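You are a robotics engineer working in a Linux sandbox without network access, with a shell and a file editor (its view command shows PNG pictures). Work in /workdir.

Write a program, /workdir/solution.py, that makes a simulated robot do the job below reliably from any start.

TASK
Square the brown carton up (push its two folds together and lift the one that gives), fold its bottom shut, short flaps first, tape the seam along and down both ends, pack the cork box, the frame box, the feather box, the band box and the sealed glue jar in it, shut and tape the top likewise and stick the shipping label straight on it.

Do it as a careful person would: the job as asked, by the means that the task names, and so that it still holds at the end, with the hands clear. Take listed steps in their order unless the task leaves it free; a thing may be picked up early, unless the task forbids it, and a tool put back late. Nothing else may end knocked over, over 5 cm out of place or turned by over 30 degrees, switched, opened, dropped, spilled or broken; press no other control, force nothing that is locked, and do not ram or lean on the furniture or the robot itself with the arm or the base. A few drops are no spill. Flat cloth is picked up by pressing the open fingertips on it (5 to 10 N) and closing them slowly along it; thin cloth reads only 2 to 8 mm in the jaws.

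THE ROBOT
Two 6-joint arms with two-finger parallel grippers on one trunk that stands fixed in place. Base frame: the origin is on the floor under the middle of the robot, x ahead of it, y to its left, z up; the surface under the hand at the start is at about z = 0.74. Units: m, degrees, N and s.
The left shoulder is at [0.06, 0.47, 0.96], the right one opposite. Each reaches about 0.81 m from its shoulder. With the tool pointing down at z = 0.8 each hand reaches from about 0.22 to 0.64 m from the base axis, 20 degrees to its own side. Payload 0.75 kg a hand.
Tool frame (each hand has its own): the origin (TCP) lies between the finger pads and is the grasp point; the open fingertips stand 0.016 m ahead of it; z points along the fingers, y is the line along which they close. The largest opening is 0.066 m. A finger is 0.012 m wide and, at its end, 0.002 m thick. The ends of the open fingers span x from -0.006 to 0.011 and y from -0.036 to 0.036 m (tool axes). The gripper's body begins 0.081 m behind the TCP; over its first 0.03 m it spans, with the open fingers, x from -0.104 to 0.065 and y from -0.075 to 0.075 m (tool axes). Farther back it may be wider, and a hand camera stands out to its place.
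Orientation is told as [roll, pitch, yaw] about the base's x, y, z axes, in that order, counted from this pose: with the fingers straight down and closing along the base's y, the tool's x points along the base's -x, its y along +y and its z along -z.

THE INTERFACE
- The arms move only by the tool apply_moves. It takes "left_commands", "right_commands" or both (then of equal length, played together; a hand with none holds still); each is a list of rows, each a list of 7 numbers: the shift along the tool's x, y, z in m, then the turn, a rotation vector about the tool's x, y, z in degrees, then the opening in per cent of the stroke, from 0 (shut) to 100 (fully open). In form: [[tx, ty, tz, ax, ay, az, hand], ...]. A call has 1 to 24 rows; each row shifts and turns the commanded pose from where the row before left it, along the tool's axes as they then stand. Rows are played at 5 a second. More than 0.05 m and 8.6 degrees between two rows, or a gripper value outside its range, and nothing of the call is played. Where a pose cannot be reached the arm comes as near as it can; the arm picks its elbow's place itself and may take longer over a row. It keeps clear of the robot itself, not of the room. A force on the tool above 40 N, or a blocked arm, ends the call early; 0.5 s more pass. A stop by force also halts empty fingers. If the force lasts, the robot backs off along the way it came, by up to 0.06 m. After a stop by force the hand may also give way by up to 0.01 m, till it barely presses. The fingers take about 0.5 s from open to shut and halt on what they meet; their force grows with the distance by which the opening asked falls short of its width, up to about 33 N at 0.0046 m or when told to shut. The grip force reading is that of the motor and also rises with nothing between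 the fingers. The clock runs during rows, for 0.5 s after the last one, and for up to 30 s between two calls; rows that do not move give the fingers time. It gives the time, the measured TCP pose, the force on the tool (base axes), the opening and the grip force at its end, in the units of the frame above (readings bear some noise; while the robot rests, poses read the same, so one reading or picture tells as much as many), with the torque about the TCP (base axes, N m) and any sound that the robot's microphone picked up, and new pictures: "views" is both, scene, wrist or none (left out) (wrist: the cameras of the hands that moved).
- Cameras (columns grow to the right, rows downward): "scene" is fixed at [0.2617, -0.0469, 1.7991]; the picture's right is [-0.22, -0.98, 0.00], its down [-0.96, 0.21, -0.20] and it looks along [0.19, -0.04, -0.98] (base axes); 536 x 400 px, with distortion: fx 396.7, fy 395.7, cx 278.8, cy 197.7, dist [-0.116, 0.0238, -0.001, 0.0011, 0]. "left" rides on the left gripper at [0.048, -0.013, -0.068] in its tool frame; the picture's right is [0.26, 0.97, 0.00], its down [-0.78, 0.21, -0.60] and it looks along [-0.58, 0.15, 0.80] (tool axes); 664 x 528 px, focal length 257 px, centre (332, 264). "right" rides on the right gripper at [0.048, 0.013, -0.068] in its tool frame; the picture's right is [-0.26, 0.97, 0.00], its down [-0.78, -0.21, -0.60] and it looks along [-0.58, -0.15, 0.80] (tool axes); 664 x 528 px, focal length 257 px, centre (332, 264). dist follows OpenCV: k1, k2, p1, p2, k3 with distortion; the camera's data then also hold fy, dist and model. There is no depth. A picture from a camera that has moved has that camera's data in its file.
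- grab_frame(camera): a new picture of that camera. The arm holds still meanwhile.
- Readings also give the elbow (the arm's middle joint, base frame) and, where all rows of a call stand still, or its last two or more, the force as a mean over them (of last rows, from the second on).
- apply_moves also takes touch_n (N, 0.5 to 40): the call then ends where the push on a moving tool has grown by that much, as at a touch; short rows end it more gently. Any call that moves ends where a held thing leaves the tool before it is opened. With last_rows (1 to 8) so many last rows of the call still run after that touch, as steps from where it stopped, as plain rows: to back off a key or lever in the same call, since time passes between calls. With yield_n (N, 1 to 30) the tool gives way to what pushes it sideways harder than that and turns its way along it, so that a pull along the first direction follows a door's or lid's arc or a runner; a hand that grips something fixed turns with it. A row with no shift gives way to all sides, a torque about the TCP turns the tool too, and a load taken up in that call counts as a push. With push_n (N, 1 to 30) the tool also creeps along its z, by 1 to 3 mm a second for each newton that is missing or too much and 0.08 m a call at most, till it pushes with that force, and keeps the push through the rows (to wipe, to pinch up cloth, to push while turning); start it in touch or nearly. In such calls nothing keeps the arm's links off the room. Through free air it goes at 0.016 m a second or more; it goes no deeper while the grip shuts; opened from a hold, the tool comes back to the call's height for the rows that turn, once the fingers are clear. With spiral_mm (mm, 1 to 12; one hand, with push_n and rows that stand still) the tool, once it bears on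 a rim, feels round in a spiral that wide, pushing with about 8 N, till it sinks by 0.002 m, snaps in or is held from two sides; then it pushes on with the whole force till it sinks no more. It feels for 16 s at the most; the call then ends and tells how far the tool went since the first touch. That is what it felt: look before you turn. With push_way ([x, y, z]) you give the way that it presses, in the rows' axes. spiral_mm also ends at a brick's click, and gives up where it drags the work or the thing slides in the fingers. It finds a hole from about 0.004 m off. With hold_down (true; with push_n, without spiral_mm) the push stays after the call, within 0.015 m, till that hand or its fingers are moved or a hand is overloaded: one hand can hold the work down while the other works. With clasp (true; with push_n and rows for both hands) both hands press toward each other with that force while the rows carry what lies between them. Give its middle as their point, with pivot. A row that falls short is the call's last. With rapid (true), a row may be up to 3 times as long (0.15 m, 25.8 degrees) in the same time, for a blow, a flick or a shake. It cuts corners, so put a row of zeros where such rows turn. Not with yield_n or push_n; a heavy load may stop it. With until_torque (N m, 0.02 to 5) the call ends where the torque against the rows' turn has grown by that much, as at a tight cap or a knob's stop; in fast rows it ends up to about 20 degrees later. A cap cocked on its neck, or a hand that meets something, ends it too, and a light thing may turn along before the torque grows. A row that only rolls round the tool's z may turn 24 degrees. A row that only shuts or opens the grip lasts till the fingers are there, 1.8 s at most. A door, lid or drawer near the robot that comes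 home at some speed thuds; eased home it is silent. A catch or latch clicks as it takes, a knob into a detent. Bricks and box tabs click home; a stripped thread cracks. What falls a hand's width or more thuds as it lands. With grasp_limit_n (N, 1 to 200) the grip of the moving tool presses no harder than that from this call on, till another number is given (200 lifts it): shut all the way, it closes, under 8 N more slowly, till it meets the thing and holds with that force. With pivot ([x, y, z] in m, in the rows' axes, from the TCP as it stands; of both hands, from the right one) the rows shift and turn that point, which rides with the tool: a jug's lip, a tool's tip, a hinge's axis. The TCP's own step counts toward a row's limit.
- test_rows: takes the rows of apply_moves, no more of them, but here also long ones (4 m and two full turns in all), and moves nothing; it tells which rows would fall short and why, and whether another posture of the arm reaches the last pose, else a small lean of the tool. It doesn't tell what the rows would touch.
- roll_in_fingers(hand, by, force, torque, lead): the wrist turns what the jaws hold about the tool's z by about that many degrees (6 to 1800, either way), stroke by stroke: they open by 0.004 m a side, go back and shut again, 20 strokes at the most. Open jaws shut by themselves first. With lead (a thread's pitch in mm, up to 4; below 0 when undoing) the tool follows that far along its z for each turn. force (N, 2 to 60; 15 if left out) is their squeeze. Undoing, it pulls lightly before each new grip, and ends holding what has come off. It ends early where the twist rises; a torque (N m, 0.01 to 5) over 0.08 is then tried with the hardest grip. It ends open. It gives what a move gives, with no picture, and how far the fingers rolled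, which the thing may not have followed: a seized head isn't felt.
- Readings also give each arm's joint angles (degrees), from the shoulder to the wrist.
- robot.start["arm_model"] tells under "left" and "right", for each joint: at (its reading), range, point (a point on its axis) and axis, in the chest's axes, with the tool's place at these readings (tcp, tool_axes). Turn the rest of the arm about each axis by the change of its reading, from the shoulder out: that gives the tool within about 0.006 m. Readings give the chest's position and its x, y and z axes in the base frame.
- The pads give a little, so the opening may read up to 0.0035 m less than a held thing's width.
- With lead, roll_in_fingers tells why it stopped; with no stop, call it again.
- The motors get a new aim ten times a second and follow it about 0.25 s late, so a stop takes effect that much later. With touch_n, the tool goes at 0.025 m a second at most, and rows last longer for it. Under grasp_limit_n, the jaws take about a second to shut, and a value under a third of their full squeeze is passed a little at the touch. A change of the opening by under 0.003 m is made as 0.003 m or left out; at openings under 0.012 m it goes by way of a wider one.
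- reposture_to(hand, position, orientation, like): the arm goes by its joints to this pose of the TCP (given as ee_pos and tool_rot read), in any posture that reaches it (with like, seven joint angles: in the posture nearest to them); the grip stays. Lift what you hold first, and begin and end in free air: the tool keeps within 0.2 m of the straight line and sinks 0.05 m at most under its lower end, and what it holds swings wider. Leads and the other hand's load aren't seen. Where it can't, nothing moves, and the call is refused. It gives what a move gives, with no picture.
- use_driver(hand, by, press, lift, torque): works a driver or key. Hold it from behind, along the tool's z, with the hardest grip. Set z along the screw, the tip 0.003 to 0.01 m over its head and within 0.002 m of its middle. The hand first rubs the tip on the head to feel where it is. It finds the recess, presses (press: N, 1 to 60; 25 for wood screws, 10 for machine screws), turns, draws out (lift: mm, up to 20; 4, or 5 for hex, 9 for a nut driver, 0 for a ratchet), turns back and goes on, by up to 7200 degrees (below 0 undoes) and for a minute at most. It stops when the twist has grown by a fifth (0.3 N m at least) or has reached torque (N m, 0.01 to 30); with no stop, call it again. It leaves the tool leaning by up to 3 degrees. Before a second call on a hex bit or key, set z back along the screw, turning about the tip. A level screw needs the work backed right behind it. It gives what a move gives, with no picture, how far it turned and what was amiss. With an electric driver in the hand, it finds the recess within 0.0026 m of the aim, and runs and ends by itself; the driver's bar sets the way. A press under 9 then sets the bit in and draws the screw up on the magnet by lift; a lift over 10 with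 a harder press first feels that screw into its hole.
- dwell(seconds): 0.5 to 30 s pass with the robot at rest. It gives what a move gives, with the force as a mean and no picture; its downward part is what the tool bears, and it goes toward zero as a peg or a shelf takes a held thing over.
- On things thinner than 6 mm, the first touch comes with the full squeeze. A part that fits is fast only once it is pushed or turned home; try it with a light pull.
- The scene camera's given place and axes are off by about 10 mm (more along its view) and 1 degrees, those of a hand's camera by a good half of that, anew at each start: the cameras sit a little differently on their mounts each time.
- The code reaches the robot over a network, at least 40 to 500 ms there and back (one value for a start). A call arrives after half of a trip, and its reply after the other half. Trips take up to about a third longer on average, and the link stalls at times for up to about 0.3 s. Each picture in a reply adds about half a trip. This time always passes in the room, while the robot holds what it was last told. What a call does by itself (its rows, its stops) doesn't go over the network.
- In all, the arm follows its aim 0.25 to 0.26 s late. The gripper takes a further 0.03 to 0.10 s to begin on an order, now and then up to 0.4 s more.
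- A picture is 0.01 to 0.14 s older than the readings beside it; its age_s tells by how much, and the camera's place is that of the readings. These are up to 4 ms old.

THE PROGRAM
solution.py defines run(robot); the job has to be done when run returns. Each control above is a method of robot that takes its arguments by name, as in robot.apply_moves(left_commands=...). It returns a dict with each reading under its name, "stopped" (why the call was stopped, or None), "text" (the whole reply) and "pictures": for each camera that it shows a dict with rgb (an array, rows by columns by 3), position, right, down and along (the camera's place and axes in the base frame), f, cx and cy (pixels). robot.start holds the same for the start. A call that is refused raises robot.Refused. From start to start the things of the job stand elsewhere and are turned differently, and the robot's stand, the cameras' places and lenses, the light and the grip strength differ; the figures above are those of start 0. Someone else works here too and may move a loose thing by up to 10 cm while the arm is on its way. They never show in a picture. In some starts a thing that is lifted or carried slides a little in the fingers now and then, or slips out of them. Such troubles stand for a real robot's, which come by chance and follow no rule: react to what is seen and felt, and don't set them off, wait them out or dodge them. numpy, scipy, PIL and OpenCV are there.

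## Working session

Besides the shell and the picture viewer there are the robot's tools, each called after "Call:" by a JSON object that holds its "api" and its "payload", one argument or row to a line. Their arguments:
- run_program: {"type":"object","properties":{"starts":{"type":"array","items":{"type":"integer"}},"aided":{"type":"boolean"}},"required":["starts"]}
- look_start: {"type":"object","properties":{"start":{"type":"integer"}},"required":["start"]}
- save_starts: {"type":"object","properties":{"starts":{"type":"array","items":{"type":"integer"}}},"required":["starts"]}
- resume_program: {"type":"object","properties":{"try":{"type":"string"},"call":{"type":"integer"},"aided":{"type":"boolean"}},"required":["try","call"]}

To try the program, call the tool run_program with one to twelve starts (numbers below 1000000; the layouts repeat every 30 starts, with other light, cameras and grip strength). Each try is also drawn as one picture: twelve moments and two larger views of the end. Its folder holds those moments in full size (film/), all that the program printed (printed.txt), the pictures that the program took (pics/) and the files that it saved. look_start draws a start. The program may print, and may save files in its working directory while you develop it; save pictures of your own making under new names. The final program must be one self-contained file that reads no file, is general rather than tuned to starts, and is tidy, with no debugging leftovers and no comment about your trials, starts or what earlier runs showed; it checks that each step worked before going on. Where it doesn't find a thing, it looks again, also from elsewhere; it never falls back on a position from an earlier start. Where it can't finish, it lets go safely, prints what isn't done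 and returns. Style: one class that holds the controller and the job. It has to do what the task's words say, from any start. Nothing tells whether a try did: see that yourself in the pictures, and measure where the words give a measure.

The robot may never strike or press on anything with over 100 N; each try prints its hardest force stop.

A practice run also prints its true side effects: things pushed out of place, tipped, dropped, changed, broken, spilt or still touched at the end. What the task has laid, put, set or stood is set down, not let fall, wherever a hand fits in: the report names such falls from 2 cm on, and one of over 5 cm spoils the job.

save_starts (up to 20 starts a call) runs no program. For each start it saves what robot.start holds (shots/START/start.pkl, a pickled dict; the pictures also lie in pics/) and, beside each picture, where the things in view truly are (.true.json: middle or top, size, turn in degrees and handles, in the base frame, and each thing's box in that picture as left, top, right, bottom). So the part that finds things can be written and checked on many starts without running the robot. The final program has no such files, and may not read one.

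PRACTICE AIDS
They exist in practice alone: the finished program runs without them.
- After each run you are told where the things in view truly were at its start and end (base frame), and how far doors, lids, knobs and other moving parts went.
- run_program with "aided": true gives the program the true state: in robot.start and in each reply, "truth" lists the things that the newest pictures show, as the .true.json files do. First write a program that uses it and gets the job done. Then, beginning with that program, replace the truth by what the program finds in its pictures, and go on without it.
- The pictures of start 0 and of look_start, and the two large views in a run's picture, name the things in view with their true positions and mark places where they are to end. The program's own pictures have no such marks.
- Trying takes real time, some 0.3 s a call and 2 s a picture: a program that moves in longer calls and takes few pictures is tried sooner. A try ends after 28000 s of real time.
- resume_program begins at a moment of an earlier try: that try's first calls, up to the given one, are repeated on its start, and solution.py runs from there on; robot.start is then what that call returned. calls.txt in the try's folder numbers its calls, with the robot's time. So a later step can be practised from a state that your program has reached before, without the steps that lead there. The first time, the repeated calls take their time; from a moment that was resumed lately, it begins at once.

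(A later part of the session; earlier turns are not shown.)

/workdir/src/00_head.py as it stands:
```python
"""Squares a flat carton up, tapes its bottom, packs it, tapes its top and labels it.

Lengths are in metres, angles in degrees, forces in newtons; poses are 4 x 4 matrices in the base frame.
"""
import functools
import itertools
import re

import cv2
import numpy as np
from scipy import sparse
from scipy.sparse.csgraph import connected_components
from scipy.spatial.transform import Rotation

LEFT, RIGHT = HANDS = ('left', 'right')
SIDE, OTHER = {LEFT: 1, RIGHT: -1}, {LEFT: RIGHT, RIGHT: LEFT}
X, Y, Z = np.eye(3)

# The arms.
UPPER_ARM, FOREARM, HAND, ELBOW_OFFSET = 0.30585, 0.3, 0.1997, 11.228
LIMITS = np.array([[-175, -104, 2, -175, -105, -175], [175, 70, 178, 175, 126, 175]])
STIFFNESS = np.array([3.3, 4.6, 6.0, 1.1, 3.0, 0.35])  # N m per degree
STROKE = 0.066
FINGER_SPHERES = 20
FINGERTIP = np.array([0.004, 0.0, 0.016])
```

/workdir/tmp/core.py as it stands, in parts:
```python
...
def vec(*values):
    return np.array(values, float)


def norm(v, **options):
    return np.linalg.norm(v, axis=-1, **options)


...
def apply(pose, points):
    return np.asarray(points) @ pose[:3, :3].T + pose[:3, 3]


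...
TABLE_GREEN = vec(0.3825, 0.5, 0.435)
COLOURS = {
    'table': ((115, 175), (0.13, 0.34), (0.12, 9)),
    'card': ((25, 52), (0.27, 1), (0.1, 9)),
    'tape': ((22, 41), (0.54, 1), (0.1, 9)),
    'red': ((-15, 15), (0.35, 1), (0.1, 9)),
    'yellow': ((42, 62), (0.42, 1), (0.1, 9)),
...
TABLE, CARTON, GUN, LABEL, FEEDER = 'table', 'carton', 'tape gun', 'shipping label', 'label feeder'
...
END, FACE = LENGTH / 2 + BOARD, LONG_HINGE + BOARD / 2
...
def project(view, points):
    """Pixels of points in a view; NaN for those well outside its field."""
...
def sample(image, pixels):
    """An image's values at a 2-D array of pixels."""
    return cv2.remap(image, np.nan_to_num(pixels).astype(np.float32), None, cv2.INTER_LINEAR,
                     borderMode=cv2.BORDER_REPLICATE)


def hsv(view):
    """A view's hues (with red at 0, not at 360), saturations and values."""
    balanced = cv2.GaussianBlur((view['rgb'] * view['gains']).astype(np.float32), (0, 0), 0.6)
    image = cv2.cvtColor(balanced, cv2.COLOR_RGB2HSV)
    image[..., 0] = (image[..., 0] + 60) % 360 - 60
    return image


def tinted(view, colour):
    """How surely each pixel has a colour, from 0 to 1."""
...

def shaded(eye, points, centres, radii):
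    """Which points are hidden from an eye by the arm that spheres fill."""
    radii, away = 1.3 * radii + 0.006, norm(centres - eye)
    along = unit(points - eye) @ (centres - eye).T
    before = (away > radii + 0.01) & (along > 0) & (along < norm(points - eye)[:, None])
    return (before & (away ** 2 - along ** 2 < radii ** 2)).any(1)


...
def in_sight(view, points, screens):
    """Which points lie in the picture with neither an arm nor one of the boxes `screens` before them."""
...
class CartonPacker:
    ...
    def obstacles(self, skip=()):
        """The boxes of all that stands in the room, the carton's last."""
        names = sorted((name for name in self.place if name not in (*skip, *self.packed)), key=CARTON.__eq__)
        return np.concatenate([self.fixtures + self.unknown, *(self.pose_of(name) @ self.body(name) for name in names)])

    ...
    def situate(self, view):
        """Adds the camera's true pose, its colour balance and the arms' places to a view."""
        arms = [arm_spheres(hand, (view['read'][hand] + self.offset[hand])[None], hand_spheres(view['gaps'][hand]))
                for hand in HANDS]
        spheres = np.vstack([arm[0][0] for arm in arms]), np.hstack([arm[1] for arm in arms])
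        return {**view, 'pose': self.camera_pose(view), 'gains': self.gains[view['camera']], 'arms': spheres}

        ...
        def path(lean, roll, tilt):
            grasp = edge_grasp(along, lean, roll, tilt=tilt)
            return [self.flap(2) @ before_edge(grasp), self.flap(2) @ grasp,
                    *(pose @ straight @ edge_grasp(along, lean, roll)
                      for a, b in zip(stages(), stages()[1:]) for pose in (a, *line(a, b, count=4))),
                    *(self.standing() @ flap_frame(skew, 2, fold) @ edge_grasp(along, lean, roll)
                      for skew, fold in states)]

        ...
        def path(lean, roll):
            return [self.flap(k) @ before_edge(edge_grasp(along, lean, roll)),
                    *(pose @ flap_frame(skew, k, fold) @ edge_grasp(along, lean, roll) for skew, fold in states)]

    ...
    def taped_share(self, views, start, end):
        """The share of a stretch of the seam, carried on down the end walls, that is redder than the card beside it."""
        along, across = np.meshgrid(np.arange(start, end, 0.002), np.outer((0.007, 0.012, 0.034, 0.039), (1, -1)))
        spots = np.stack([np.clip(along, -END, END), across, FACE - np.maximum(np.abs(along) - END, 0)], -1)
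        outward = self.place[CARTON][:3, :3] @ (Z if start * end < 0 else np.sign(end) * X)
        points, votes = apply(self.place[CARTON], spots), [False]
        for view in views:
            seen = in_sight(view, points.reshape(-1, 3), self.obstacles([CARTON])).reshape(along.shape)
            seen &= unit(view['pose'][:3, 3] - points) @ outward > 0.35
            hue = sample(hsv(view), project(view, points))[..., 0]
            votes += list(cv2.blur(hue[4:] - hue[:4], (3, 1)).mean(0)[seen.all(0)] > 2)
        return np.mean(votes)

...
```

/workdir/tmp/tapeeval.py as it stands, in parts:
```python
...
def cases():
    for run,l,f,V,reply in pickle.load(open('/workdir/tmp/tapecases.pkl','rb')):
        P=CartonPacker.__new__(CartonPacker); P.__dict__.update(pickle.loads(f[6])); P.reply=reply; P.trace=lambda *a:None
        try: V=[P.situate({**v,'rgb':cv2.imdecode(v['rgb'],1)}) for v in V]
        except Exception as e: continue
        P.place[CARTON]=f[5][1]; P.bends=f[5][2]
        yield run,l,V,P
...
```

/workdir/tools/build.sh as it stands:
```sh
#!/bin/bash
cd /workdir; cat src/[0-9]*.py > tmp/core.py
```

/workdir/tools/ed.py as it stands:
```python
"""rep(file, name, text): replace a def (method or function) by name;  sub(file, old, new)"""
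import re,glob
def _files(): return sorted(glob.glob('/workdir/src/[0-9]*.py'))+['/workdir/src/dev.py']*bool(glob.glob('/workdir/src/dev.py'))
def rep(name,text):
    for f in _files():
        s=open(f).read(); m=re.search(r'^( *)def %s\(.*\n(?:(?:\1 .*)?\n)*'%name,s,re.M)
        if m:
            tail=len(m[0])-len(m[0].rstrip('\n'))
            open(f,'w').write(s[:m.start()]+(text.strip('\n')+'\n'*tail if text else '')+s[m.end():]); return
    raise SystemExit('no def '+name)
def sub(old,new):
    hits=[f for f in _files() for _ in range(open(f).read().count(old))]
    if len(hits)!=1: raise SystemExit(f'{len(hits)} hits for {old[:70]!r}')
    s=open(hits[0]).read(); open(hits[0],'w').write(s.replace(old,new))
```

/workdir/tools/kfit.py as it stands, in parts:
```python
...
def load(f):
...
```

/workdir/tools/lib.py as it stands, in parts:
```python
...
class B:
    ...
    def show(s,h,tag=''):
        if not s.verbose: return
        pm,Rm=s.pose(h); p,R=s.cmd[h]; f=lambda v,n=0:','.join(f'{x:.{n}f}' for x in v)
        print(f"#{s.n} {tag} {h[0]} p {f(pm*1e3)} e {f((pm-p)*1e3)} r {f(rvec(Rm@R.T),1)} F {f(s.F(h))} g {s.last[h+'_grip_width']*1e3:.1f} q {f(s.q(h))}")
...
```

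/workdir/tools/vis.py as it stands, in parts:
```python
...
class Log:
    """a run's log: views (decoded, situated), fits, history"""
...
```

```bash
cd /workdir && sed -n 1,110p src/50_vision.py; cat > tmp/g.py <<'E'
import sys; sys.path.insert(0,'/workdir/tmp')
from tapeeval import *
seen=set()
for run,l,V,self in cases():
    if run in seen: continue
    seen.add(run); s=''
    for v in V:
        im=hsv(v)
        along, across = np.meshgrid(np.arange(-.08,.08, 0.002), np.outer((0.044, 0.059), (1, -1)))
        pts=apply(self.place[CARTON],np.stack([along,across,FACE+0*along],-1))
        m=in_sight(v, pts.reshape(-1, 3), self.obstacles([CARTON])).reshape(along.shape)
        c=np.median(sample(im,project(v,pts))[m],0) if m.any() else np.zeros(3)
        t=im[(im[...,0]>90)&(im[...,0]<190)&(im[...,1]>.1)&(im[...,1]<.4)&(im[...,2]>.25)]
        s+=' | %s card %.0f %.2f %.2f table %.0f %.2f %.2f'%(v['camera'][0],*c,*np.median(t,0))
    print(run[9:],s)
E
python3 tmp/g.py | tail -42
```

```text
    # ------------------------------------------------------------------ seeing

    def look(self, *cameras):
        """New views from cameras, taken with the arms at rest."""
        hands = [hand for hand in HANDS if hand in cameras]
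        if hands:
            self.play({hand: [self.goal(hand)] for hand in hands}, views='both' if 'scene' in cameras else 'wrist')
        pictures = (self.reply if hands else self.robot.grab_frame(camera='scene'))['pictures']
        views = []
        for camera in cameras:
            shot = pictures[camera]
            told = axes(vec(*shot['along']), vec(*shot['down']), shot['position'])
            views.append(self.situate({
                'camera': camera, 'rgb': np.asarray(shot['rgb'], np.uint8), 'lens': vec(*shot.get('dist', [0] * 5)),
                'matrix': np.array([[shot['f'], 0, shot['cx'] - 0.5],
                                    [0, shot.get('fy', shot['f']), shot['cy'] - 0.5], [0, 0, 1]]),
                'told': told if camera == 'scene' else np.linalg.solve(self.read_pose(camera), told),
                'read': {hand: self.joints(hand) - self.offset[hand] for hand in HANDS},
                'gaps': {hand: self.gap(hand) for hand in HANDS}}))
        return views

    def camera_pose(self, view):
        camera = view['camera']
        pose = view['told'] @ self.mount[camera]
        if camera == 'scene':
            return pose
        return self.base[camera] @ forward(camera, view['read'][camera] + self.offset[camera])[0] @ pose

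    def situate(self, view):
        """Adds the camera's true pose, its colour balance and the arms' places to a view."""
        arms = [arm_spheres(hand, (view['read'][hand] + self.offset[hand])[None], hand_spheres(view['gaps'][hand]))
                for hand in HANDS]
        spheres = np.vstack([arm[0][0] for arm in arms]), np.hstack([arm[1] for arm in arms])
        return {**view, 'pose': self.camera_pose(view), 'gains': self.gains[view['camera']], 'arms': spheres}

    def aim_camera(self, hand, target, azimuth, slope=55, away=0.28):
        """Brings a hand's camera to where it sees a point clear of the fingers, looking about that way."""
        sight = vec(-0.15, 0.05 * SIDE[hand], 1)
        poses, costs = [], []
        for swing, rise, stretch, roll in itertools.product((0, 25, -25, 50, -50, 80, -80), (0, 12, -12, -24),
                                                            (1, 1.3, 1.7), range(-90, 91, 30)):
            pose = shift(target) @ pointing(azimuth + swing, slope + rise, roll) @ shift(-away * stretch * Z)
            poses.append([pose @ np.linalg.inv(axes(sight, Y, (0.048, -0.012 * SIDE[hand], -0.068)))])
            costs.append(0.1 * abs(swing) + 0.2 * abs(rise) + 12 * (stretch - 1) + 0.02 * abs(roll))
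        self.move(hand, poses[self.choose(hand, poses, np.array(costs), enough=30)[0]][0], STROKE)

    def calibrate(self):
        """Finds the joints' offsets and the cameras' true places from many views of the table."""
        self.park(*HANDS)
        views = self.look('scene')
        for hand in HANDS:
            room, postures = self.gauge(hand), []
            while len(postures) < 13:
                point = self.random.uniform((0.28, -0.1, 0.94), (0.55, 0.45, 1.1)) * (1, SIDE[hand], 1)
                target = self.random.uniform((0.45, -0.2, 0.76), (0.7, 0.15, 0.76))
                roll = self.random.uniform(-30, 30) + 14 * (len(postures) - 6)
                q = self.posture(hand, axes(target - point, Y, point) @ turn(Z, roll) @ turn(Y, 25), 1)
                if self.leeway(hand, q) > 14 and room(q[None]).min() > 0.05:
                    postures.append(q)
            for q in postures:
                self.travel(hand, q)
                views += self.look(hand)
            self.park(hand)
        points = self.adjust(views)
        for camera in self.gains:
            pixels = np.vstack([view['rgb'][tinted(view, 'table') > 0.5] for view in views if view['camera'] == camera])
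            self.gains[camera] = TABLE_GREEN / pixels.mean(0)
        return [self.situate({key: view[key] for key in view if key != 'table'}) for view in views], points

    def adjust(self, views):
        """Fits the arms' and cameras' errors to the features that the views share; gives the features' places."""
        seen_in, track, rays = feature_tracks(views)
        arm = np.r_[1, 1, 1, 2, 2, 3, [0.005] * 3, [0.6] * 3, [0.003] * 3, 0.4, 0.4, 0]
        spread = np.r_[arm, arm, 0.01, 0.01, 0.02, 1, 1, 1]

        def solve(x, weights):
            errors = x * spread
            for hand, (offset, mount, base) in zip(HANDS, errors[:36].reshape(2, 3, 6)):
                self.offset[hand], self.mount[hand] = offset, motion(mount)
                self.base[hand] = shift(shoulder(hand)) @ motion(base) @ shift(-shoulder(hand))
            self.mount['scene'] = motion(errors[36:])
            return triangulate(np.array([self.camera_pose(view) for view in views])[seen_in], track, rays, weights)

        x, weights = np.zeros(len(spread)), np.ones(len(track))
        for tolerance in 0.004 * vec(30, 20, 10, 6, 4, 3, 2, 1.5, 1, 1, 1, 1):
            for _ in range(4):
                _, miss, depth = solve(x, weights)
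                trust = 1 / (1 + (norm(miss) / tolerance) ** 2)
                weights = (trust / np.maximum(depth, 0.1)) ** 2
            scale, miss = trust[:, None] / (1.5 * tolerance), solve(x, weights)[1]
            nudged = np.array([solve(x + 0.01 * e, weights)[1] for e in np.eye(len(x))])
            slopes = ((nudged - miss) * scale * 100).reshape(len(x), -1)
            x -= np.linalg.solve(slopes @ slopes.T + np.eye(len(x)), slopes @ (miss * scale).ravel() + x)
        points, miss, _ = solve(x, weights)
        if np.median(norm(miss)) > 0.003:
            raise RuntimeError('the views do not agree on where the cameras are')
        return points[np.bincount(track, norm(miss) < 0.003) >= 4]

    def fit(self, name, views, pose, spread, frame=None, reaches=(0.03, 0.02, 0.012, 0.006, 0.004, 0.003)):
        """Fits a thing's outline to views; gives the share of it that is confirmed, its pose and its bends.

        `spread` tells how far each of these may be off: shift and turn in `frame`, then the carton's bends.
        """
        spread = np.pad(np.asarray(spread, float), (0, 15 - len(spread)))
        free = np.flatnonzero(spread)
        frame = shift(pose[:3, 3]) if frame is None else frame
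        inner, others = np.linalg.solve(frame, pose), self.obstacles([name])

        def model(x):
            step = np.zeros(15)
27  | s card 37 0.39 0.65 table 146 0.23 0.49 | l card 38 0.39 0.65 table 146 0.23 0.48 | r card 37 0.38 0.62 table 145 0.23 0.48
28  | s card 38 0.38 0.66 table 146 0.23 0.51 | l card 37 0.38 0.66 table 146 0.23 0.49 | r card 37 0.38 0.68 table 146 0.23 0.50
29  | s card 38 0.29 0.58 table 147 0.23 0.50 | l card 37 0.38 0.64 table 147 0.23 0.53 | r card 32 0.39 0.61 table 147 0.24 0.49
30  | s card 35 0.40 0.68 table 146 0.23 0.50 | l card 35 0.39 0.65 table 146 0.24 0.49 | r card 35 0.40 0.67 table 146 0.23 0.50
32  | s card 36 0.39 0.66 table 146 0.23 0.50 | l card 34 0.40 0.76 table 142 0.20 0.55 | r card 35 0.39 0.66 table 146 0.23 0.49
33  | s card 38 0.39 0.65 table 146 0.23 0.49 | l card 38 0.38 0.62 table 146 0.23 0.47 | r card 36 0.39 0.64 table 143 0.22 0.50
34  | s card 38 0.39 0.65 table 148 0.23 0.50 | l card 37 0.38 0.70 table 147 0.24 0.52 | r card 37 0.38 0.63 table 146 0.23 0.52
35  | s card 36 0.39 0.63 table 146 0.23 0.50 | l card 36 0.39 0.65 table 147 0.23 0.48 | r card 36 0.39 0.61 table 145 0.22 0.49
36  | s card 37 0.39 0.67 table 147 0.23 0.50 | l card 36 0.39 0.67 table 146 0.24 0.49 | r card 37 0.39 0.66 table 147 0.24 0.52
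37  | s card 36 0.39 0.62 table 146 0.23 0.50 | l card 36 0.39 0.65 table 147 0.24 0.50 | r card 36 0.39 0.71 table 145 0.23 0.58
31  | s card 36 0.39 0.66 table 147 0.23 0.49 | l card 37 0.39 0.68 table 148 0.23 0.50 | r card 36 0.38 0.71 table 146 0.23 0.52
38  | s card 36 0.39 0.74 table 147 0.24 0.51 | l card 37 0.38 0.64 table 146 0.24 0.48 | r card 37 0.38 0.73 table 145 0.22 0.53
39  | s card 36 0.40 0.67 table 146 0.23 0.50 | l card 37 0.39 0.68 table 147 0.24 0.50 | r card 36 0.39 0.65 table 145 0.23 0.53
40  | s card 36 0.39 0.69 table 146 0.23 0.50 | l card 36 0.40 0.68 table 147 0.24 0.48 | r card 36 0.38 0.66 table 144 0.23 0.48
46  | s card 37 0.39 0.63 table 146 0.23 0.50 | l card 37 0.38 0.65 table 146 0.23 0.50 | r card 36 0.39 0.68 table 146 0.23 0.52
53  | s card 37 0.38 0.65 table 147 0.23 0.49 | l card 38 0.38 0.69 table 147 0.24 0.50 | r card 37 0.38 0.61 table 146 0.24 0.48
54  | s card 38 0.39 0.65 table 146 0.23 0.49 | l card 37 0.39 0.63 table 145 0.24 0.46 | r card 36 0.38 0.63 table 145 0.23 0.48
62  | s card 35 0.39 0.68 table 147 0.23 0.50 | l card 36 0.39 0.69 table 147 0.24 0.51 | r card 35 0.39 0.60 table 146 0.24 0.45
43  | s card 36 0.39 0.64 table 146 0.23 0.50 | l card 36 0.38 0.79 table 146 0.22 0.61 | r card 37 0.39 0.65 table 146 0.23 0.50
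44  | s card 37 0.38 0.62 table 145 0.22 0.50 | l card 39 0.37 0.64 table 147 0.23 0.51 | r card 37 0.37 0.67 table 145 0.23 0.54
45  | s card 37 0.39 0.65 table 147 0.23 0.51 | l card 38 0.38 0.74 table 147 0.23 0.55 | r card 36 0.39 0.66 table 146 0.23 0.52
47  | s card 39 0.37 0.60 table 147 0.23 0.51 | l card 38 0.38 0.65 table 147 0.23 0.50 | r card 37 0.38 0.65 table 145 0.23 0.51
48  | s card 36 0.39 0.62 table 147 0.23 0.49 | l card 36 0.39 0.57 table 146 0.24 0.45 | r card 35 0.39 0.64 table 145 0.23 0.50
49  | s card 37 0.38 0.62 table 145 0.23 0.48 | l card 37 0.38 0.64 table 147 0.23 0.48 | r card 37 0.38 0.68 table 145 0.23 0.53
50  | s card 36 0.40 0.66 table 146 0.23 0.51 | l card 37 0.38 0.77 table 146 0.23 0.56 | r card 36 0.39 0.64 table 145 0.23 0.50
51  | s card 36 0.39 0.68 table 146 0.23 0.50 | l card 37 0.39 0.66 table 145 0.24 0.48 | r card 36 0.39 0.69 table 145 0.23 0.50
71  | s card 36 0.40 0.64 table 145 0.23 0.50 | l card 37 0.39 0.64 table 147 0.24 0.49 | r card 37 0.38 0.70 table 145 0.23 0.54
72  | s card 36 0.39 0.69 table 146 0.23 0.50 | l card 37 0.39 0.67 table 146 0.24 0.49 | r card 36 0.39 0.64 table 145 0.23 0.48
106  | s card 0 0.00 0.00 table 146 0.24 0.51 | l card 37 0.38 0.65 table 147 0.23 0.49 | r card 36 0.39 0.64 table 145 0.23 0.49
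219  | s card 36 0.39 0.64 table 146 0.23 0.49 | l card 34 0.41 0.65 table 143 0.21 0.46 | r card 35 0.39 0.69 table 145 0.23 0.52
224  | s card 37 0.38 0.66 table 147 0.23 0.50 | l card 38 0.38 0.65 table 147 0.23 0.52 | r card 37 0.38 0.65 table 145 0.23 0.51
238  | s card 36 0.39 0.68 table 147 0.23 0.51 | l card 38 0.38 0.65 table 146 0.23 0.48 | r card 37 0.38 0.69 table 145 0.23 0.52
248  | s card 36 0.40 0.63 table 146 0.23 0.50 | l card 37 0.38 0.72 table 146 0.23 0.52 | r card 37 0.38 0.66 table 145 0.23 0.49
272  | s card 35 0.40 0.68 table 147 0.23 0.50 | l card 37 0.38 0.69 table 147 0.24 0.51 | r card 36 0.39 0.66 table 146 0.23 0.48
107  | s card 35 0.42 0.70 table 141 0.21 0.54 | l card 25 0.43 0.84 table 145 0.13 0.53 | r card 35 0.40 0.65 table 143 0.22 0.49
200  | s card 38 0.37 0.63 table 146 0.23 0.50 | l card 38 0.38 0.66 table 147 0.23 0.48 | r card 38 0.37 0.61 table 145 0.23 0.49
201  | s card 34 0.41 0.73 table 143 0.21 0.52 | l card 36 0.40 0.71 table 144 0.22 0.49 | r card 35 0.40 0.76 table 144 0.22 0.55
202  | s card 38 0.39 0.65 table 147 0.23 0.50 | l card 37 0.39 0.71 table 147 0.23 0.52 | r card 37 0.38 0.67 table 146 0.23 0.52
203  | s card 36 0.39 0.68 table 147 0.23 0.49 | l card 37 0.39 0.66 table 147 0.24 0.47 | r card 36 0.39 0.66 table 146 0.22 0.51
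213  | s card 0 0.00 0.00 table 146 0.23 0.49 | l card 38 0.38 0.65 table 146 0.24 0.47 | r card 38 0.38 0.67 table 145 0.23 0.52
218  | s card 36 0.39 0.65 table 147 0.23 0.50 | l card 37 0.39 0.62 table 146 0.24 0.47 | r card 36 0.39 0.66 table 144 0.23 0.50
266  | s card 37 0.39 0.63 table 146 0.23 0.49 | l card 37 0.38 0.64 table 146 0.24 0.47 | r card 37 0.38 0.66 table 144 0.22 0.49
```

```bash
cd /workdir && ls shots | wc -l; ls shots/200 shots/200/pics; grep -n TABLE_GREEN src/*.py | head -2; cat > tmp/wb.py <<'E'
import sys; sys.path.insert(0,'/workdir/tools')
from vis import *
import core
COLOURS['greenish']=((75,195),(0.07,0.42),(0.15,9))
def bal(pic,seq):
    g=np.ones(3)/255
    for c in seq:
        m=tinted({'rgb':pic,'gains':g},c)>.5
        if not m.any(): return np.zeros(3)
        g=TABLE_GREEN/pic[m].mean(0)
    return g*255
R=[]
for d in sorted(glob.glob('/workdir/shots/*/start.pkl')):
    s=pickle.load(open(d,'rb'))
    for c,p in s['pictures'].items():
        pic=np.asarray(p['rgb'],np.uint8)
        a=bal(pic,['table']); b=bal(pic[::2,::2],['greenish']+['table']*3); e=bal(pic[::2,::2],['greenish']+['table']*10)
        n=lambda g:g/g[1]
        R.append((np.abs(n(a)-n(e)).max(),np.abs(n(b)-n(e)).max(),d.split('/')[-2],c,n(e)[[0,2]].round(2),e[1].round(2)))
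R.sort(key=lambda r:-r[0])
for r in R[:14]: print(*[round(x,3) if isinstance(x,float) else x for x in r])
print(len(R),max(r[1] for r in R), np.min([r[4] for r in R],0),np.max([r[4] for r in R],0),min(r[5] for r in R),max(r[5] for r in R))
E
python3 tmp/wb.py 2>&1 | tail -20
```

```text
110
shots/200:
pics
start.pkl

shots/200/pics:
000_left.json
000_left.png
000_left.true.json
000_right.json
000_right.png
000_right.true.json
000_scene.json
000_scene.png
000_scene.true.json
src/20_shapes.py:78:TABLE_GREEN = vec(0.3825, 0.5, 0.435)
src/50_vision.py:67:            self.gains[camera] = TABLE_GREEN / pixels.mean(0)
/workdir/tmp/wb.py:18: RuntimeWarning: invalid value encountered in divide
  n=lambda g:g/g[1]
0.245 0.0 15 left [0.75 0.89] 1.3
0.228 0.001 212 left [0.75 0.87] 1.23
0.193 0.072 230 left [0.77 0.88] 0.98
0.188 0.089 235 scene [0.77 0.89] 1.11
0.175 0.056 238 scene [0.8 0.9] 1.45
0.117 0.0 234 scene [0.9 1.1] 0.96
0.096 0.005 232 left [0.88 0.95] 1.17
0.091 0.002 11 left [0.88 0.93] 1.31
0.087 0.031 203 left [0.89 0.92] 1.18
0.085 0.0 207 scene [0.9  0.95] 1.02
0.084 0.0 11 scene [0.9  0.95] 1.17
0.077 0.002 220 left [0.91 0.91] 1.07
0.077 0.002 220 scene [0.92 0.92] 0.9
0.074 0.0 226 left [0.97 0.92] 1.38
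330 0.13339610623178677 [0.75 0.87] [1.14 1.11] 0.75 1.52
```

```bash
cd /workdir && cat > tmp/wb.py <<'E'
import sys; sys.path.insert(0,'/workdir/tools')
from vis import *
def balance(pictures):
    picture = np.vstack([rgb[::4, ::4] for rgb in pictures])
    trials = [{'rgb': picture, 'gains': vec(red, 1, blue) / 255} for red, blue in itertools.product(np.arange(0.8, 1.25, 0.05), repeat=2)]
    view = max(trials, key=lambda trial: tinted(trial, 'table').mean() * tinted(trial, 'card').mean())
    for _ in range(3):
        view = {'rgb': picture, 'gains': TABLE_GREEN / np.median(picture[tinted(view, 'table') > 0.5],0)} if 0 else {'rgb': picture, 'gains': TABLE_GREEN / picture[tinted(view, 'table') > 0.5].mean(0)}
    return view['gains']
def card(pic,g):
    v={'rgb':pic,'gains':g}; im=hsv(v); m=(im[...,0]>10)&(im[...,0]<60)&(im[...,1]>.3)&(im[...,1]<.5)&(im[...,2]>.45); return np.median(im[m],0)
R=[]
for d in sorted(glob.glob('/workdir/shots/*/start.pkl')):
    s=pickle.load(open(d,'rb'))
    for c,p in s['pictures'].items():
        pic=np.asarray(p['rgb'],np.uint8)
        g0=TABLE_GREEN/pic[tinted({'rgb':pic,'gains':np.ones(3)/255},'table')>.5].mean(0); g=balance([pic])
        R.append((d.split('/')[-2],c,(g*255).round(2),(g0*255).round(2),card(pic,g),card(pic,g0)))
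R.sort(key=lambda r:-abs(r[4][0]-37))
for r in R[:8]: print(*r)
print()
R.sort(key=lambda r:-abs(r[5][0]-37))
for r in R[:8]: print(*r)
print(np.percentile([r[4] for r in R],[0,5,50,95,100],axis=0))
print(np.percentile([r[2]/r[2][1] for r in R],[0,5,50,95,100],axis=0))
print(np.percentile([r[2]/r[3] for r in R],[0,5,50,95,100],axis=0))
E
time python3 tmp/wb.py 2>&1 | tail -40
```

```text
numpy/_core/fromnumeric.py:3860: RuntimeWarning: Mean of empty slice.
  return _methods._mean(a, axis=axis, dtype=dtype,
numpy/_core/_methods.py:136: RuntimeWarning: invalid value encountered in divide
  ret = um.true_divide(
/workdir/tmp/wb.py:17: RuntimeWarning: Mean of empty slice.
  g0=TABLE_GREEN/pic[tinted({'rgb':pic,'gains':np.ones(3)/255},'table')>.5].mean(0); g=balance([pic])
10 left [1.   1.18 1.  ] [0.91 0.93 0.89] [58.366  0.366  0.644] [37.867  0.38   0.586]
18 scene [0.97 1.19 1.08] [0.92 0.98 0.98] [57.021  0.362  0.663] [37.299  0.383  0.623]
11 left [1.13 1.27 1.18] [1.1  1.15 1.17] [17.457  0.389  0.73 ] [38.319  0.378  0.694]
14 left [0.87 0.97 0.86] [0.74 0.75 0.73] [53.011  0.376  0.703] [38.483  0.378  0.601]
17 scene [1.06 1.17 1.03] [1.11 1.09 1.07] [52.428  0.389  0.621] [35.97   0.393  0.649]
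17 left [0.97 1.15 1.06] [1.   1.05 1.08] [52.055  0.389  0.601] [36.428  0.391  0.618]
20 left [1.   1.17 1.01] [1.02 1.06 1.03] [52.025  0.389  0.606] [35.438  0.393  0.62 ]
13 left [1.1  1.19 1.02] [0.96 0.94 0.89] [51.073  0.377  0.741] [37.116  0.379  0.647]

209 left [0.83 1.14 1.11] [1.46 1.51 1.67] [18.402  0.419  0.648] [20.279  0.332  0.503]
209 scene [1.06 1.32 1.23] [1.15 1.21 1.3 ] [57.584  0.385  0.572] [35.418  0.4    0.618]
20 left [1.   1.17 1.01] [1.02 1.06 1.03] [52.025  0.389  0.606] [35.438  0.393  0.62 ]
10 right [0.91 0.98 0.87] [0.83 0.85 0.8 ] [46.318  0.378  0.662] [38.559  0.376  0.605]
11 scene [1.05 1.16 1.11] [1.21 1.26 1.3 ] [45.322  0.408  0.53 ] [35.463  0.4    0.614]
2 scene [1.11 1.09 1.05] [1.11 1.1  1.05] [35.454  0.393  0.63 ] [35.498  0.392  0.631]
14 left [0.87 0.97 0.86] [0.74 0.75 0.73] [53.011  0.376  0.703] [38.483  0.378  0.601]
20 scene [1.14 1.15 1.12] [1.14 1.16 1.12] [35.664  0.394  0.668] [35.536  0.394  0.669]
[[nan nan nan]
 [nan nan nan]
 [nan nan nan]
 [nan nan nan]
 [nan nan nan]]
[[0.723 1.    0.829]
 [0.808 1.    0.862]
 [0.905 1.    0.938]
 [0.996 1.    1.044]
 [1.039 1.    1.103]]
[[nan nan nan]
 [nan nan nan]
 [nan nan nan]
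 [nan nan nan]
 [nan nan nan]]
real	1m35.964s
user	1m34.489s
sys	0m1.023s
```

```bash
cd /workdir && cat > tmp/wb.py <<'E'
import sys; sys.path.insert(0,'/workdir/tools')
from vis import *
def balance(pictures):
    pixels = np.vstack([cv2.blur(rgb, (3, 3))[::3, ::3].reshape(-1, 3) for rgb in pictures]).astype(float)
    red, green, blue = pixels.T
    table = (np.abs(green ** 2 - 1.52 * red * blue) < 0.2 * red * blue) & (green > np.maximum(red, blue)) & (green > 50)
    return TABLE_GREEN / np.median(pixels[table], axis=0), table.mean()
def card(pic,g):
    v={'rgb':pic,'gains':g}; im=hsv(v); m=(im[...,0]>10)&(im[...,0]<60)&(im[...,1]>.3)&(im[...,1]<.5)&(im[...,2]>.45); return np.median(im[m],0)
R=[]
for d in sorted(glob.glob('/workdir/shots/*/start.pkl')):
    s=pickle.load(open(d,'rb'))
    for c,p in s['pictures'].items():
        pic=np.asarray(p['rgb'],np.uint8)
        g0=TABLE_GREEN/pic[tinted({'rgb':pic,'gains':np.ones(3)/255},'table')>.5].mean(0); g,sh=balance([pic])
        R.append((d.split('/')[-2],c,(g*255).round(3),(g0*255).round(2),card(pic,g),card(pic,g0),round(sh,3)))
R.sort(key=lambda r:-np.nan_to_num(abs(r[4][0]-37),nan=99))
for r in R[:8]: print(*r)
print()
R.sort(key=lambda r:-np.nan_to_num(abs(r[5][0]-37),nan=99))
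for r in R[:8]: print(*r)
Q=[0,5,50,95,100]
print(np.nanpercentile([r[4] for r in R],Q,axis=0))
print(np.nanpercentile([r[5] for r in R],Q,axis=0))
print(np.nanpercentile([r[2]/r[2][1] for r in R],Q,axis=0))
print(np.nanpercentile([r[2][0]*r[2][2]/r[2][1]**2 for r in R],Q,axis=0))
print(np.nanpercentile([r[2]/r[3] for r in R],Q,axis=0))
E
time python3 tmp/wb.py 2>&1 | grep -v "Warn\|^  " | tail -40
```

```text
1 left [1.06  1.123 1.115] [1.2  1.25 1.24] [nan nan nan] [nan nan nan] 0.021
15 left [1.084 1.081 1.109] [1.2  1.21 1.23] [nan nan nan] [nan nan nan] 0.011
209 left [1.006 1.081 1.193] [1.46 1.51 1.67] [nan nan nan] [20.279  0.332  0.503] 0.042
212 left [0.995 1.02  1.018] [1.17 1.19 1.19] [nan nan nan] [nan nan nan] 0.011
213 left [0.82  0.856 0.895] [0.91 0.95 0.99] [nan nan nan] [nan nan nan] 0.006
215 left [0.995 1.012 0.965] [1.1  1.11 1.06] [nan nan nan] [21.214  0.303  0.455] 0.024
237 left [1.108 1.109 1.109] [1.29 1.29 1.28] [nan nan nan] [19.674  0.312  0.454] 0.006
242 left [1.006 1.024 1.046] [1.14 1.17 1.19] [nan nan nan] [nan nan nan] 0.033

1 left [1.06  1.123 1.115] [1.2  1.25 1.24] [nan nan nan] [nan nan nan] 0.021
15 left [1.084 1.081 1.109] [1.2  1.21 1.23] [nan nan nan] [nan nan nan] 0.011
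212 left [0.995 1.02  1.018] [1.17 1.19 1.19] [nan nan nan] [nan nan nan] 0.011
213 left [0.82  0.856 0.895] [0.91 0.95 0.99] [nan nan nan] [nan nan nan] 0.006
242 left [1.006 1.024 1.046] [1.14 1.17 1.19] [nan nan nan] [nan nan nan] 0.033
250 left [0.863 0.904 0.956] [0.99 1.04 1.09] [nan nan nan] [nan nan nan] 0.023
3 left [1.027 1.004 0.956] [1.18 1.17 1.11] [nan nan nan] [nan nan nan] 0.018
233 scene [0.756 0.938 1.027] [nan nan nan] [38.008  0.374  0.616] [nan nan nan] 0.112
[[13.523  0.347  0.563]
 [34.654  0.376  0.582]
 [36.431  0.389  0.61 ]
 [38.229  0.402  0.653]
 [39.483  0.411  0.703]]
[[12.438  0.303  0.452]
 [34.444  0.375  0.599]
 [36.578  0.39   0.627]
 [38.497  0.403  0.672]
 [39.148  0.438  0.811]]
[[0.806 1.    0.921]
 [0.924 1.    0.951]
 [0.97  1.    1.007]
 [1.027 1.    1.08 ]
 [1.144 1.    1.114]]
[0.882 0.937 0.979 1.034 1.091]
[[0.689 0.716 0.714]
 [0.92  0.939 0.937]
 [0.975 0.97  0.973]
 [0.993 0.991 0.991]
 [1.046 1.076 1.069]]
real	0m16.609s
user	0m15.992s
sys	0m0.930s
```

```bash
cd /workdir && python3 - <<'E'
import sys; sys.path.insert(0,'tools')
from ed import *
sub('''def shaded(eye''','''def colour_balance(pictures):
    """The gains that give the table its green; it is first told by a measure that warm or cool light leaves alone."""
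    rgb = np.vstack([cv2.blur(picture, (3, 3))[::2, ::2] for picture in pictures]).astype(float)
    red, green, blue = np.moveaxis(rgb, -1, 0)
    table = (np.abs(green ** 2 - 1.52 * red * blue) < 0.2 * red * blue) & (green > np.maximum(red, blue).clip(50))
    gains = TABLE_GREEN / np.median(rgb[table], axis=0)
    for _ in range(2):
        gains = TABLE_GREEN / rgb[tinted({'rgb': rgb, 'gains': gains}, 'table') > 0.5].mean(0)
    return gains


def shaded(eye''')
sub('''            pixels = np.vstack([view['rgb'][tinted(view, 'table') > 0.5] for view in views if view['camera'] == camera])
            self.gains[camera] = TABLE_GREEN / pixels.mean(0)
        return [self.situate({key: view[key] for key in view if key != 'table'}) for view in views], points''','''            self.gains[camera] = colour_balance(view['rgb'] for view in views if view['camera'] == camera)
        return [self.situate(view) for view in views], points''')
sub('''            hue = sample(hsv(view), project(view, points))[..., 0]
            votes += list(cv2.blur(hue[4:] - hue[:4], (3, 1)).mean(0)[seen.all(0)] > 2)
        return np.mean(votes)''','''            colours = cv2.blur(sample(hsv(view), project(view, points)), (3, 1))
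            red, green, _ = np.moveaxis(cv2.cvtColor(colours, cv2.COLOR_HSV2RGB) + 0.01, -1, 0)
            redness = np.array([-colours[..., 0] / 2, np.log(red / green) / 0.09])
            votes += list((redness[:, :4] - redness[:, 4:]).mean(1).max(0)[seen.all(0)] > 1)
        return np.mean(votes)''')
E
tools/build.sh; grep -n "tinted(" src/*.py | cut -c1-170; cat > tmp/wb.py <<'E'
import sys; sys.path.insert(0,'/workdir/tools')
from vis import *
def card(pic,g):
    v={'rgb':pic,'gains':g}; im=hsv(v); m=(im[...,0]>10)&(im[...,0]<60)&(im[...,1]>.3)&(im[...,1]<.5)&(im[...,2]>.45); return np.median(im[m],0)
R=[]
for d in sorted(glob.glob('/workdir/shots/*/start.pkl')):
    s=pickle.load(open(d,'rb'))
    for c,p in s['pictures'].items():
        if c=='left': continue
        pic=np.asarray(p['rgb'],np.uint8)
        g0=TABLE_GREEN/pic[tinted({'rgb':pic,'gains':np.ones(3)/255},'table')>.5].mean(0); g=colour_balance([pic])
        R.append((d.split('/')[-2],c,(g*255).round(3),(g0*255).round(2),card(pic,g),card(pic,g0)))
R.sort(key=lambda r:-np.nan_to_num(abs(r[4][0]-37),nan=99))
for r in R[:5]: print(*r)
Q=[0,5,50,95,100]
print(np.nanpercentile([r[4] for r in R],Q,axis=0))
print(np.nanpercentile([r[2]/r[3] for r in R],Q,axis=0))
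for run in ('119_start107','119_start201'):
  L=Log(run)
  for cam in ('scene','left','right'):
    pics=[L.view(i)['rgb'] for i,v in enumerate(L.V[:27]) if v['camera']==cam]
    s=''
    for cast in ((1,1,1),(1.15,1,.85),(.8,1,1.2),(1.08,1,1.08),(.9,1,.9),(.6,.6,.6),(1.5,1.5,1.5)):
        q=[np.uint8(np.clip(p*cast,0,255)) for p in pics]; g=colour_balance(q); s+=' %s'%card(np.vstack(q[:5]),g).round(2)[:2]
    print(run,cam,len(pics),s)
E
python3 tmp/wb.py 2>&1 | grep -v "Warn\|^  " | tail -40; cat > tmp/g.py <<'E'
import sys; sys.path.insert(0,'/workdir/tmp')
from tapeeval import *
for run,l,V,self in cases():
    sh=[self.taped_share(V,*s) for s in ((-END - 0.034, -END - 0.008), (-END, END), (END + 0.008, END + 0.034),(END + 0.07, END + 0.09),(-END - 0.09, -END - 0.07))]
    if min(sh[:3])<.9 or max(sh[3:])>.2: print(run,l.split()[0],np.round(sh,2))
E
python3 tmp/g.py | tail -42
```

```text
src/30_image.py:35:def tinted(view, colour):
src/30_image.py:51:        gains = TABLE_GREEN / rgb[tinted({'rgb': rgb, 'gains': gains}, 'table') > 0.5].mean(0)
src/30_image.py:102:    member = cv2.blur(sample(tinted(view, colour), track), (3, 1))
src/30_image.py:117:    votes = [sample(tinted(view, colour), project(view, points)) for view in views]
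src/74_shut.py:60:            card = tinted(view, 'card')
233 scene [0.677 0.867 0.924] [nan nan nan] [42.456  0.371  0.551] [nan nan nan]
222 right [0.853 0.959 0.991] [0.92 1.   1.05] [39.929  0.379  0.602] [36.562  0.389  0.647]
216 scene [0.806 0.862 0.849] [0.8  0.85 0.84] [39.725  0.372  0.603] [39.148  0.373  0.597]
249 scene [1.347 1.325 1.243] [1.34 1.32 1.24] [34.285  0.407  0.636] [34.236  0.407  0.635]
226 right [1.453 1.432 1.435] [1.44 1.42 1.42] [34.472  0.408  0.658] [34.437  0.407  0.654]
[[34.285  0.371  0.551]
 [35.454  0.375  0.602]
 [36.713  0.39   0.625]
 [38.773  0.4    0.65 ]
 [42.456  0.408  0.691]]
[[0.755 0.858 0.831]
 [0.995 0.995 0.994]
 [1.003 1.005 1.004]
 [1.011 1.015 1.015]
 [1.024 1.024 1.026]]
119_start107 scene 1  [36.58  0.4 ] [36.48  0.4 ] [36.44  0.4 ] [36.45  0.4 ] [52.63  0.44] [36.38  0.4 ] [36.62  0.4 ]
119_start107 left 13  [37.85  0.39] [37.7   0.39] [37.69  0.39] [37.63  0.39] [37.74  0.39] [37.74  0.39] [38.07  0.39]
119_start107 right 13  [36.79  0.39] [36.68  0.39] [36.65  0.39] [36.67  0.39] [57.4   0.42] [36.71  0.39] [36.8   0.39]
119_start201 scene 1  [37.16  0.4 ] [36.86  0.4 ] [36.87  0.4 ] [36.85  0.4 ] [50.2   0.42] [36.75  0.4 ] [37.1  0.4]
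119_start201 left 13  [37.44  0.39] [37.94  0.39] [37.27  0.39] [37.3   0.39] [59.13  0.4 ] [37.37  0.39] [37.8   0.39]
119_start201 right 13  [35.34  0.4 ] [35.2  0.4] [35.19  0.4 ] [35.16  0.4 ] [58.31  0.42] [35.22  0.4 ] [35.34  0.4 ]
110_start28 791 [0.93 1.   0.93 0.92 0.92]
110_start29 318 [0.   0.43 0.07 0.   0.  ]
110_start29 721 [0.93 1.   0.93 0.92 0.92]
110_start30 326 [0.93 0.99 0.93 0.17 0.25]
110_start30 755 [0.93 1.   0.93 0.92 0.92]
110_start33 767 [0.93 0.99 0.93 0.92 0.92]
110_start34 716 [0.93 1.   0.93 0.92 0.92]
110_start35 697 [0.93 1.   0.93 0.92 0.92]
110_start36 743 [0.93 1.   0.93 0.92 0.92]
110_start37 699 [0.93 1.   0.93 0.92 0.92]
111_start31 816 [0.93 1.   0.93 0.92 0.92]
111_start38 784 [0.93 1.   0.93 0.92 0.92]
111_start39 778 [0.93 1.   0.93 0.92 0.92]
111_start40 710 [0.93 1.   0.93 0.92 0.92]
111_start46 764 [0.93 1.   0.93 0.92 0.92]
111_start53 735 [0.93 1.   0.93 0.92 0.92]
111_start54 726 [0.93 1.   0.93 0.92 0.92]
111_start62 817 [0.93 1.   0.93 0.92 0.92]
112_start43 807 [0.93 0.99 0.93 0.92 0.92]
112_start44 842 [0.93 1.   0.93 0.92 0.92]
112_start45 771 [0.93 1.   0.93 0.92 0.92]
112_start47 690 [0.93 0.99 0.93 0.92 0.92]
112_start48 767 [0.93 1.   0.93 0.92 0.92]
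112_start49 685 [0.93 1.   0.93 0.92 0.92]
112_start50 686 [0.93 1.   0.93 0.92 0.92]
112_start51 732 [0.93 1.   0.93 0.92 0.92]
112_start71 756 [0.93 1.   0.93 0.92 0.92]
112_start72 863 [0.93 0.94 0.93 0.92 0.92]
118_start106 849 [0.93 0.99 0.93 0.92 0.92]
118_start219 758 [0.93 0.99 0.93 0.92 0.92]
118_start224 725 [0.93 1.   0.97 0.96 0.92]
118_start238 732 [0.93 0.99 0.93 0.92 0.92]
118_start248 788 [0.93 0.99 0.93 0.92 0.92]
118_start272 796 [0.93 0.99 0.94 0.92 0.92]
119_start200 687 [0.93 1.   0.93 0.92 0.92]
119_start201 722 [0.93 1.   0.93 0.92 0.92]
119_start202 849 [0.93 1.   0.93 0.92 0.92]
119_start203 739 [0.93 1.   0.93 0.92 0.92]
119_start213 735 [0.93 1.   0.93 0.92 0.92]
119_start218 327 [0.93 0.99 0.   0.   0.  ]
119_start218 874 [0.93 1.   0.93 0.92 0.92]
119_start266 760 [0.93 0.99 0.93 0.92 0.92]
```

```bash
cd /workdir && head -30 src/00_head.py | grep import; python3 - <<'E'
import sys; sys.path.insert(0,'tools')
from ed import *
s=open('src/30_image.py').read()
a=s.index('def colour_balance'); b=s.index('def shaded(eye')
s=s[:a]+'''def colour_balance(pictures):
    """The gains that undo a camera's colour cast: the one that both the table and the carton show."""
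    rgb = np.vstack([cv2.blur(picture, (3, 3))[::2, ::2].reshape(-1, 3) for picture in pictures]) + 0.5
    table, card = (np.log(rgb / colour) @ [[1, 0], [-1, -1], [0, 1]] for colour in (TABLE_GREEN, CARD_BROWN))
    edges = np.arange(-0.255, 0.26, 0.01)
    votes = np.prod([cv2.GaussianBlur(np.histogram2d(*casts.T, edges)[0], (0, 0), 2) for casts in (table, card)], 0)
    cast = edges[list(np.unravel_index(votes.argmax(), votes.shape))] + 0.005
    return TABLE_GREEN / rgb[norm(table - cast) < 0.08].mean(0)


'''+s[b:]
open('src/30_image.py','w').write(s)
sub('TABLE_GREEN = vec(0.3825, 0.5, 0.435)','TABLE_GREEN, CARD_BROWN = vec(0.3825, 0.5, 0.435), vec(0.63, 0.534, 0.384)')
E
sed -i 's/    cast = edges\[list/    shared = edges[list/; s/norm(table - cast) < 0.08/norm(table - shared) < 0.08/' src/30_image.py; tools/build.sh;  sed -i "s/        if c=='left': continue//; s/R\[:5\]/R[:14]/" tmp/wb.py; python3 tmp/wb.py 2>&1 | grep -v "Warn\|^  " | tail -40
```

```text
import functools
import itertools
import re
import cv2
import numpy as np
from scipy import sparse
from scipy.sparse.csgraph import connected_components
from scipy.spatial.transform import Rotation
1 left [0.961 1.183 0.981] [1.2  1.25 1.24] [nan nan nan] [nan nan nan]
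15 left [1.179 1.441 1.226] [1.2  1.21 1.23] [nan nan nan] [nan nan nan]
212 left [0.996 1.211 1.016] [1.17 1.19 1.19] [nan nan nan] [nan nan nan]
213 left [0.787 0.989 0.863] [0.91 0.95 0.99] [nan nan nan] [nan nan nan]
237 left [1.195 1.454 1.212] [1.29 1.29 1.28] [nan nan nan] [19.674  0.312  0.454]
242 left [1.022 1.239 1.06 ] [1.14 1.17 1.19] [nan nan nan] [nan nan nan]
250 left [0.869 1.077 0.946] [0.99 1.04 1.09] [nan nan nan] [nan nan nan]
272 left [0.865 1.043 0.866] [1.11 1.12 1.11] [nan nan nan] [20.338  0.303  0.452]
3 left [1.109 1.32  1.052] [1.18 1.17 1.11] [nan nan nan] [nan nan nan]
209 left [0.778 0.979 0.903] [1.46 1.51 1.67] [18.384  0.459  0.632] [20.279  0.332  0.503]
215 left [0.857 1.029 0.833] [1.1  1.11 1.06] [20.65   0.453  0.642] [21.214  0.303  0.455]
21 left [0.935 1.142 0.94 ] [1.1  1.13 1.11] [21.383  0.448  0.736] [12.438  0.352  0.696]
222 right [0.841 0.946 0.977] [0.92 1.   1.05] [39.792  0.379  0.594] [36.562  0.389  0.647]
216 left [0.774 0.864 0.908] [0.74 0.8  0.85] [39.667  0.371  0.585] [36.146  0.387  0.56 ]
[[18.384  0.367  0.58 ]
 [35.428  0.375  0.595]
 [36.847  0.389  0.621]
 [38.703  0.399  0.661]
 [39.792  0.459  0.736]]
[[0.533 0.648 0.541]
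 [0.938 0.978 0.95 ]
 [0.991 0.993 0.992]
 [0.999 1.005 1.003]
 [1.046 1.191 1.068]]
119_start107 scene 1  [36.57  0.4 ] [36.49  0.4 ] [36.52  0.4 ] [36.41  0.4 ] [36.55  0.4 ] [36.45  0.4 ] [36.53  0.4 ]
119_start107 left 13  [37.67  0.39] [37.41  0.39] [37.65  0.39] [37.5   0.39] [37.53  0.39] [37.63  0.39] [37.75  0.39]
119_start107 right 13  [36.74  0.39] [36.66  0.4 ] [36.69  0.39] [36.62  0.39] [36.68  0.4 ] [36.76  0.4 ] [36.69  0.39]
119_start201 scene 1  [37.12  0.4 ] [36.83  0.4 ] [36.94  0.4 ] [36.77  0.4 ] [36.93  0.4 ] [36.82  0.4 ] [37.   0.4]
119_start201 left 13  [37.33  0.39] [37.11  0.39] [37.24  0.39] [37.1   0.39] [37.26  0.39] [37.34  0.39] [37.6   0.39]
119_start201 right 13  [35.41  0.4 ] [35.26  0.4 ] [35.34  0.4 ] [35.2  0.4] [35.35  0.4 ] [35.4  0.4] [35.34  0.4 ]
```

```bash
cd /workdir && cat > tmp/wb2.py <<'E'
import sys; sys.path.insert(0,'/workdir/tools')
from vis import *
def margin(pictures):
    rgb = np.vstack([cv2.blur(picture, (3, 3))[::2, ::2].reshape(-1, 3) for picture in pictures]) + 0.5
    table, card = (np.log(rgb / colour) @ [[1, 0], [-1, -1], [0, 1]] for colour in (TABLE_GREEN, CARD_BROWN))
    edges = np.arange(-0.255, 0.26, 0.01)
    votes = np.prod([cv2.GaussianBlur(np.histogram2d(*casts.T, edges)[0], (0, 0), 2) for casts in (table, card)], 0)
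    i,j=np.unravel_index(votes.argmax(), votes.shape); I,J=np.indices(votes.shape)
    return votes.max()/votes[np.hypot(I-i,J-j)>8].max()
M=[]
for d in sorted(glob.glob('/workdir/runs/1[01]*/log.pkl')):
    run=d.split('/')[-2]
    try: L=Log(run)
    except Exception: continue
    if L.V[0]['n']>10: continue
    for cam in ('scene','left','right'):
        try: pics=[L.view(i)['rgb'] for i,v in enumerate(L.V[:27]) if v['camera']==cam]
        except Exception: continue
        old=[v['gains'] for v in L.V if v['camera']==cam][-1]
        M.append((margin(pics),run,cam,(colour_balance(pics)/old).round(3)))
M.sort(key=lambda m:m[0]); print(len(M)); [print(*m) for m in M[:5]]
M.sort(key=lambda m:-abs(m[3]-1).max()); [print(*m) for m in M[:8]]
print(np.percentile([m[3] for m in M],[5,50,95],axis=0))
S=[(margin([np.asarray(pickle.load(open(d,'rb'))['pictures']['scene']['rgb'],np.uint8)]),d) for d in glob.glob('/workdir/shots/*/start.pkl')]
print(sorted(S)[:4])
E
python3 tmp/wb2.py 2>&1 | tail -22
```

```text
Traceback (most recent call last):
  File "/workdir/tmp/wb2.py", line 15, in <module>
    if L.V[0]['n']>10: continue
       ~~~^^^
IndexError: list index out of range
```

```bash
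cd /workdir && sed -i "s/if L.V\[0\]\['n'\]>10/if not L.V or L.V[0]['n']>10/" tmp/wb2.py; python3 tmp/wb2.py 2>&1 | tail -22
```

```text
168
1.6552911046607441 118_start272 scene [0.986 0.99  0.987]
3.168850001663727 111_start38 scene [0.98  0.979 0.98 ]
4.965984588611072 100_start21 scene [0.989 0.991 0.99 ]
17.313084432045088 111_start42 left [0.995 0.998 0.999]
24.205943654353238 110_start36 left [0.99  0.993 0.992]
2306.2716258685177 111_start41 scene [0.766 0.826 0.858]
1493.2160127837108 118_start107 left [0.784 0.893 0.837]
1449.6619413177655 119_start107 left [0.786 0.896 0.839]
439.0673161979636 119_start107 scene [0.884 0.918 0.918]
441.483670303188 118_start107 scene [0.884 0.918 0.918]
118.76603080351292 110_start32 left [0.891 0.933 0.93 ]
1642.889892099489 119_start201 scene [0.921 0.953 0.948]
2072.572235309478 119_start201 right [0.944 0.961 0.963]
[[0.957 0.97  0.97 ]
 [0.99  0.994 0.992]
 [0.997 1.005 1.001]]
[(np.float64(3.933115919387114), '/workdir/shots/272/start.pkl'), (np.float64(6.91296646102515), '/workdir/shots/209/start.pkl'), (np.float64(15.809412720527162), '/workdir/shots/3/start.pkl'), (np.float64(17.248340860081218), '/workdir/shots/21/start.pkl')]
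```

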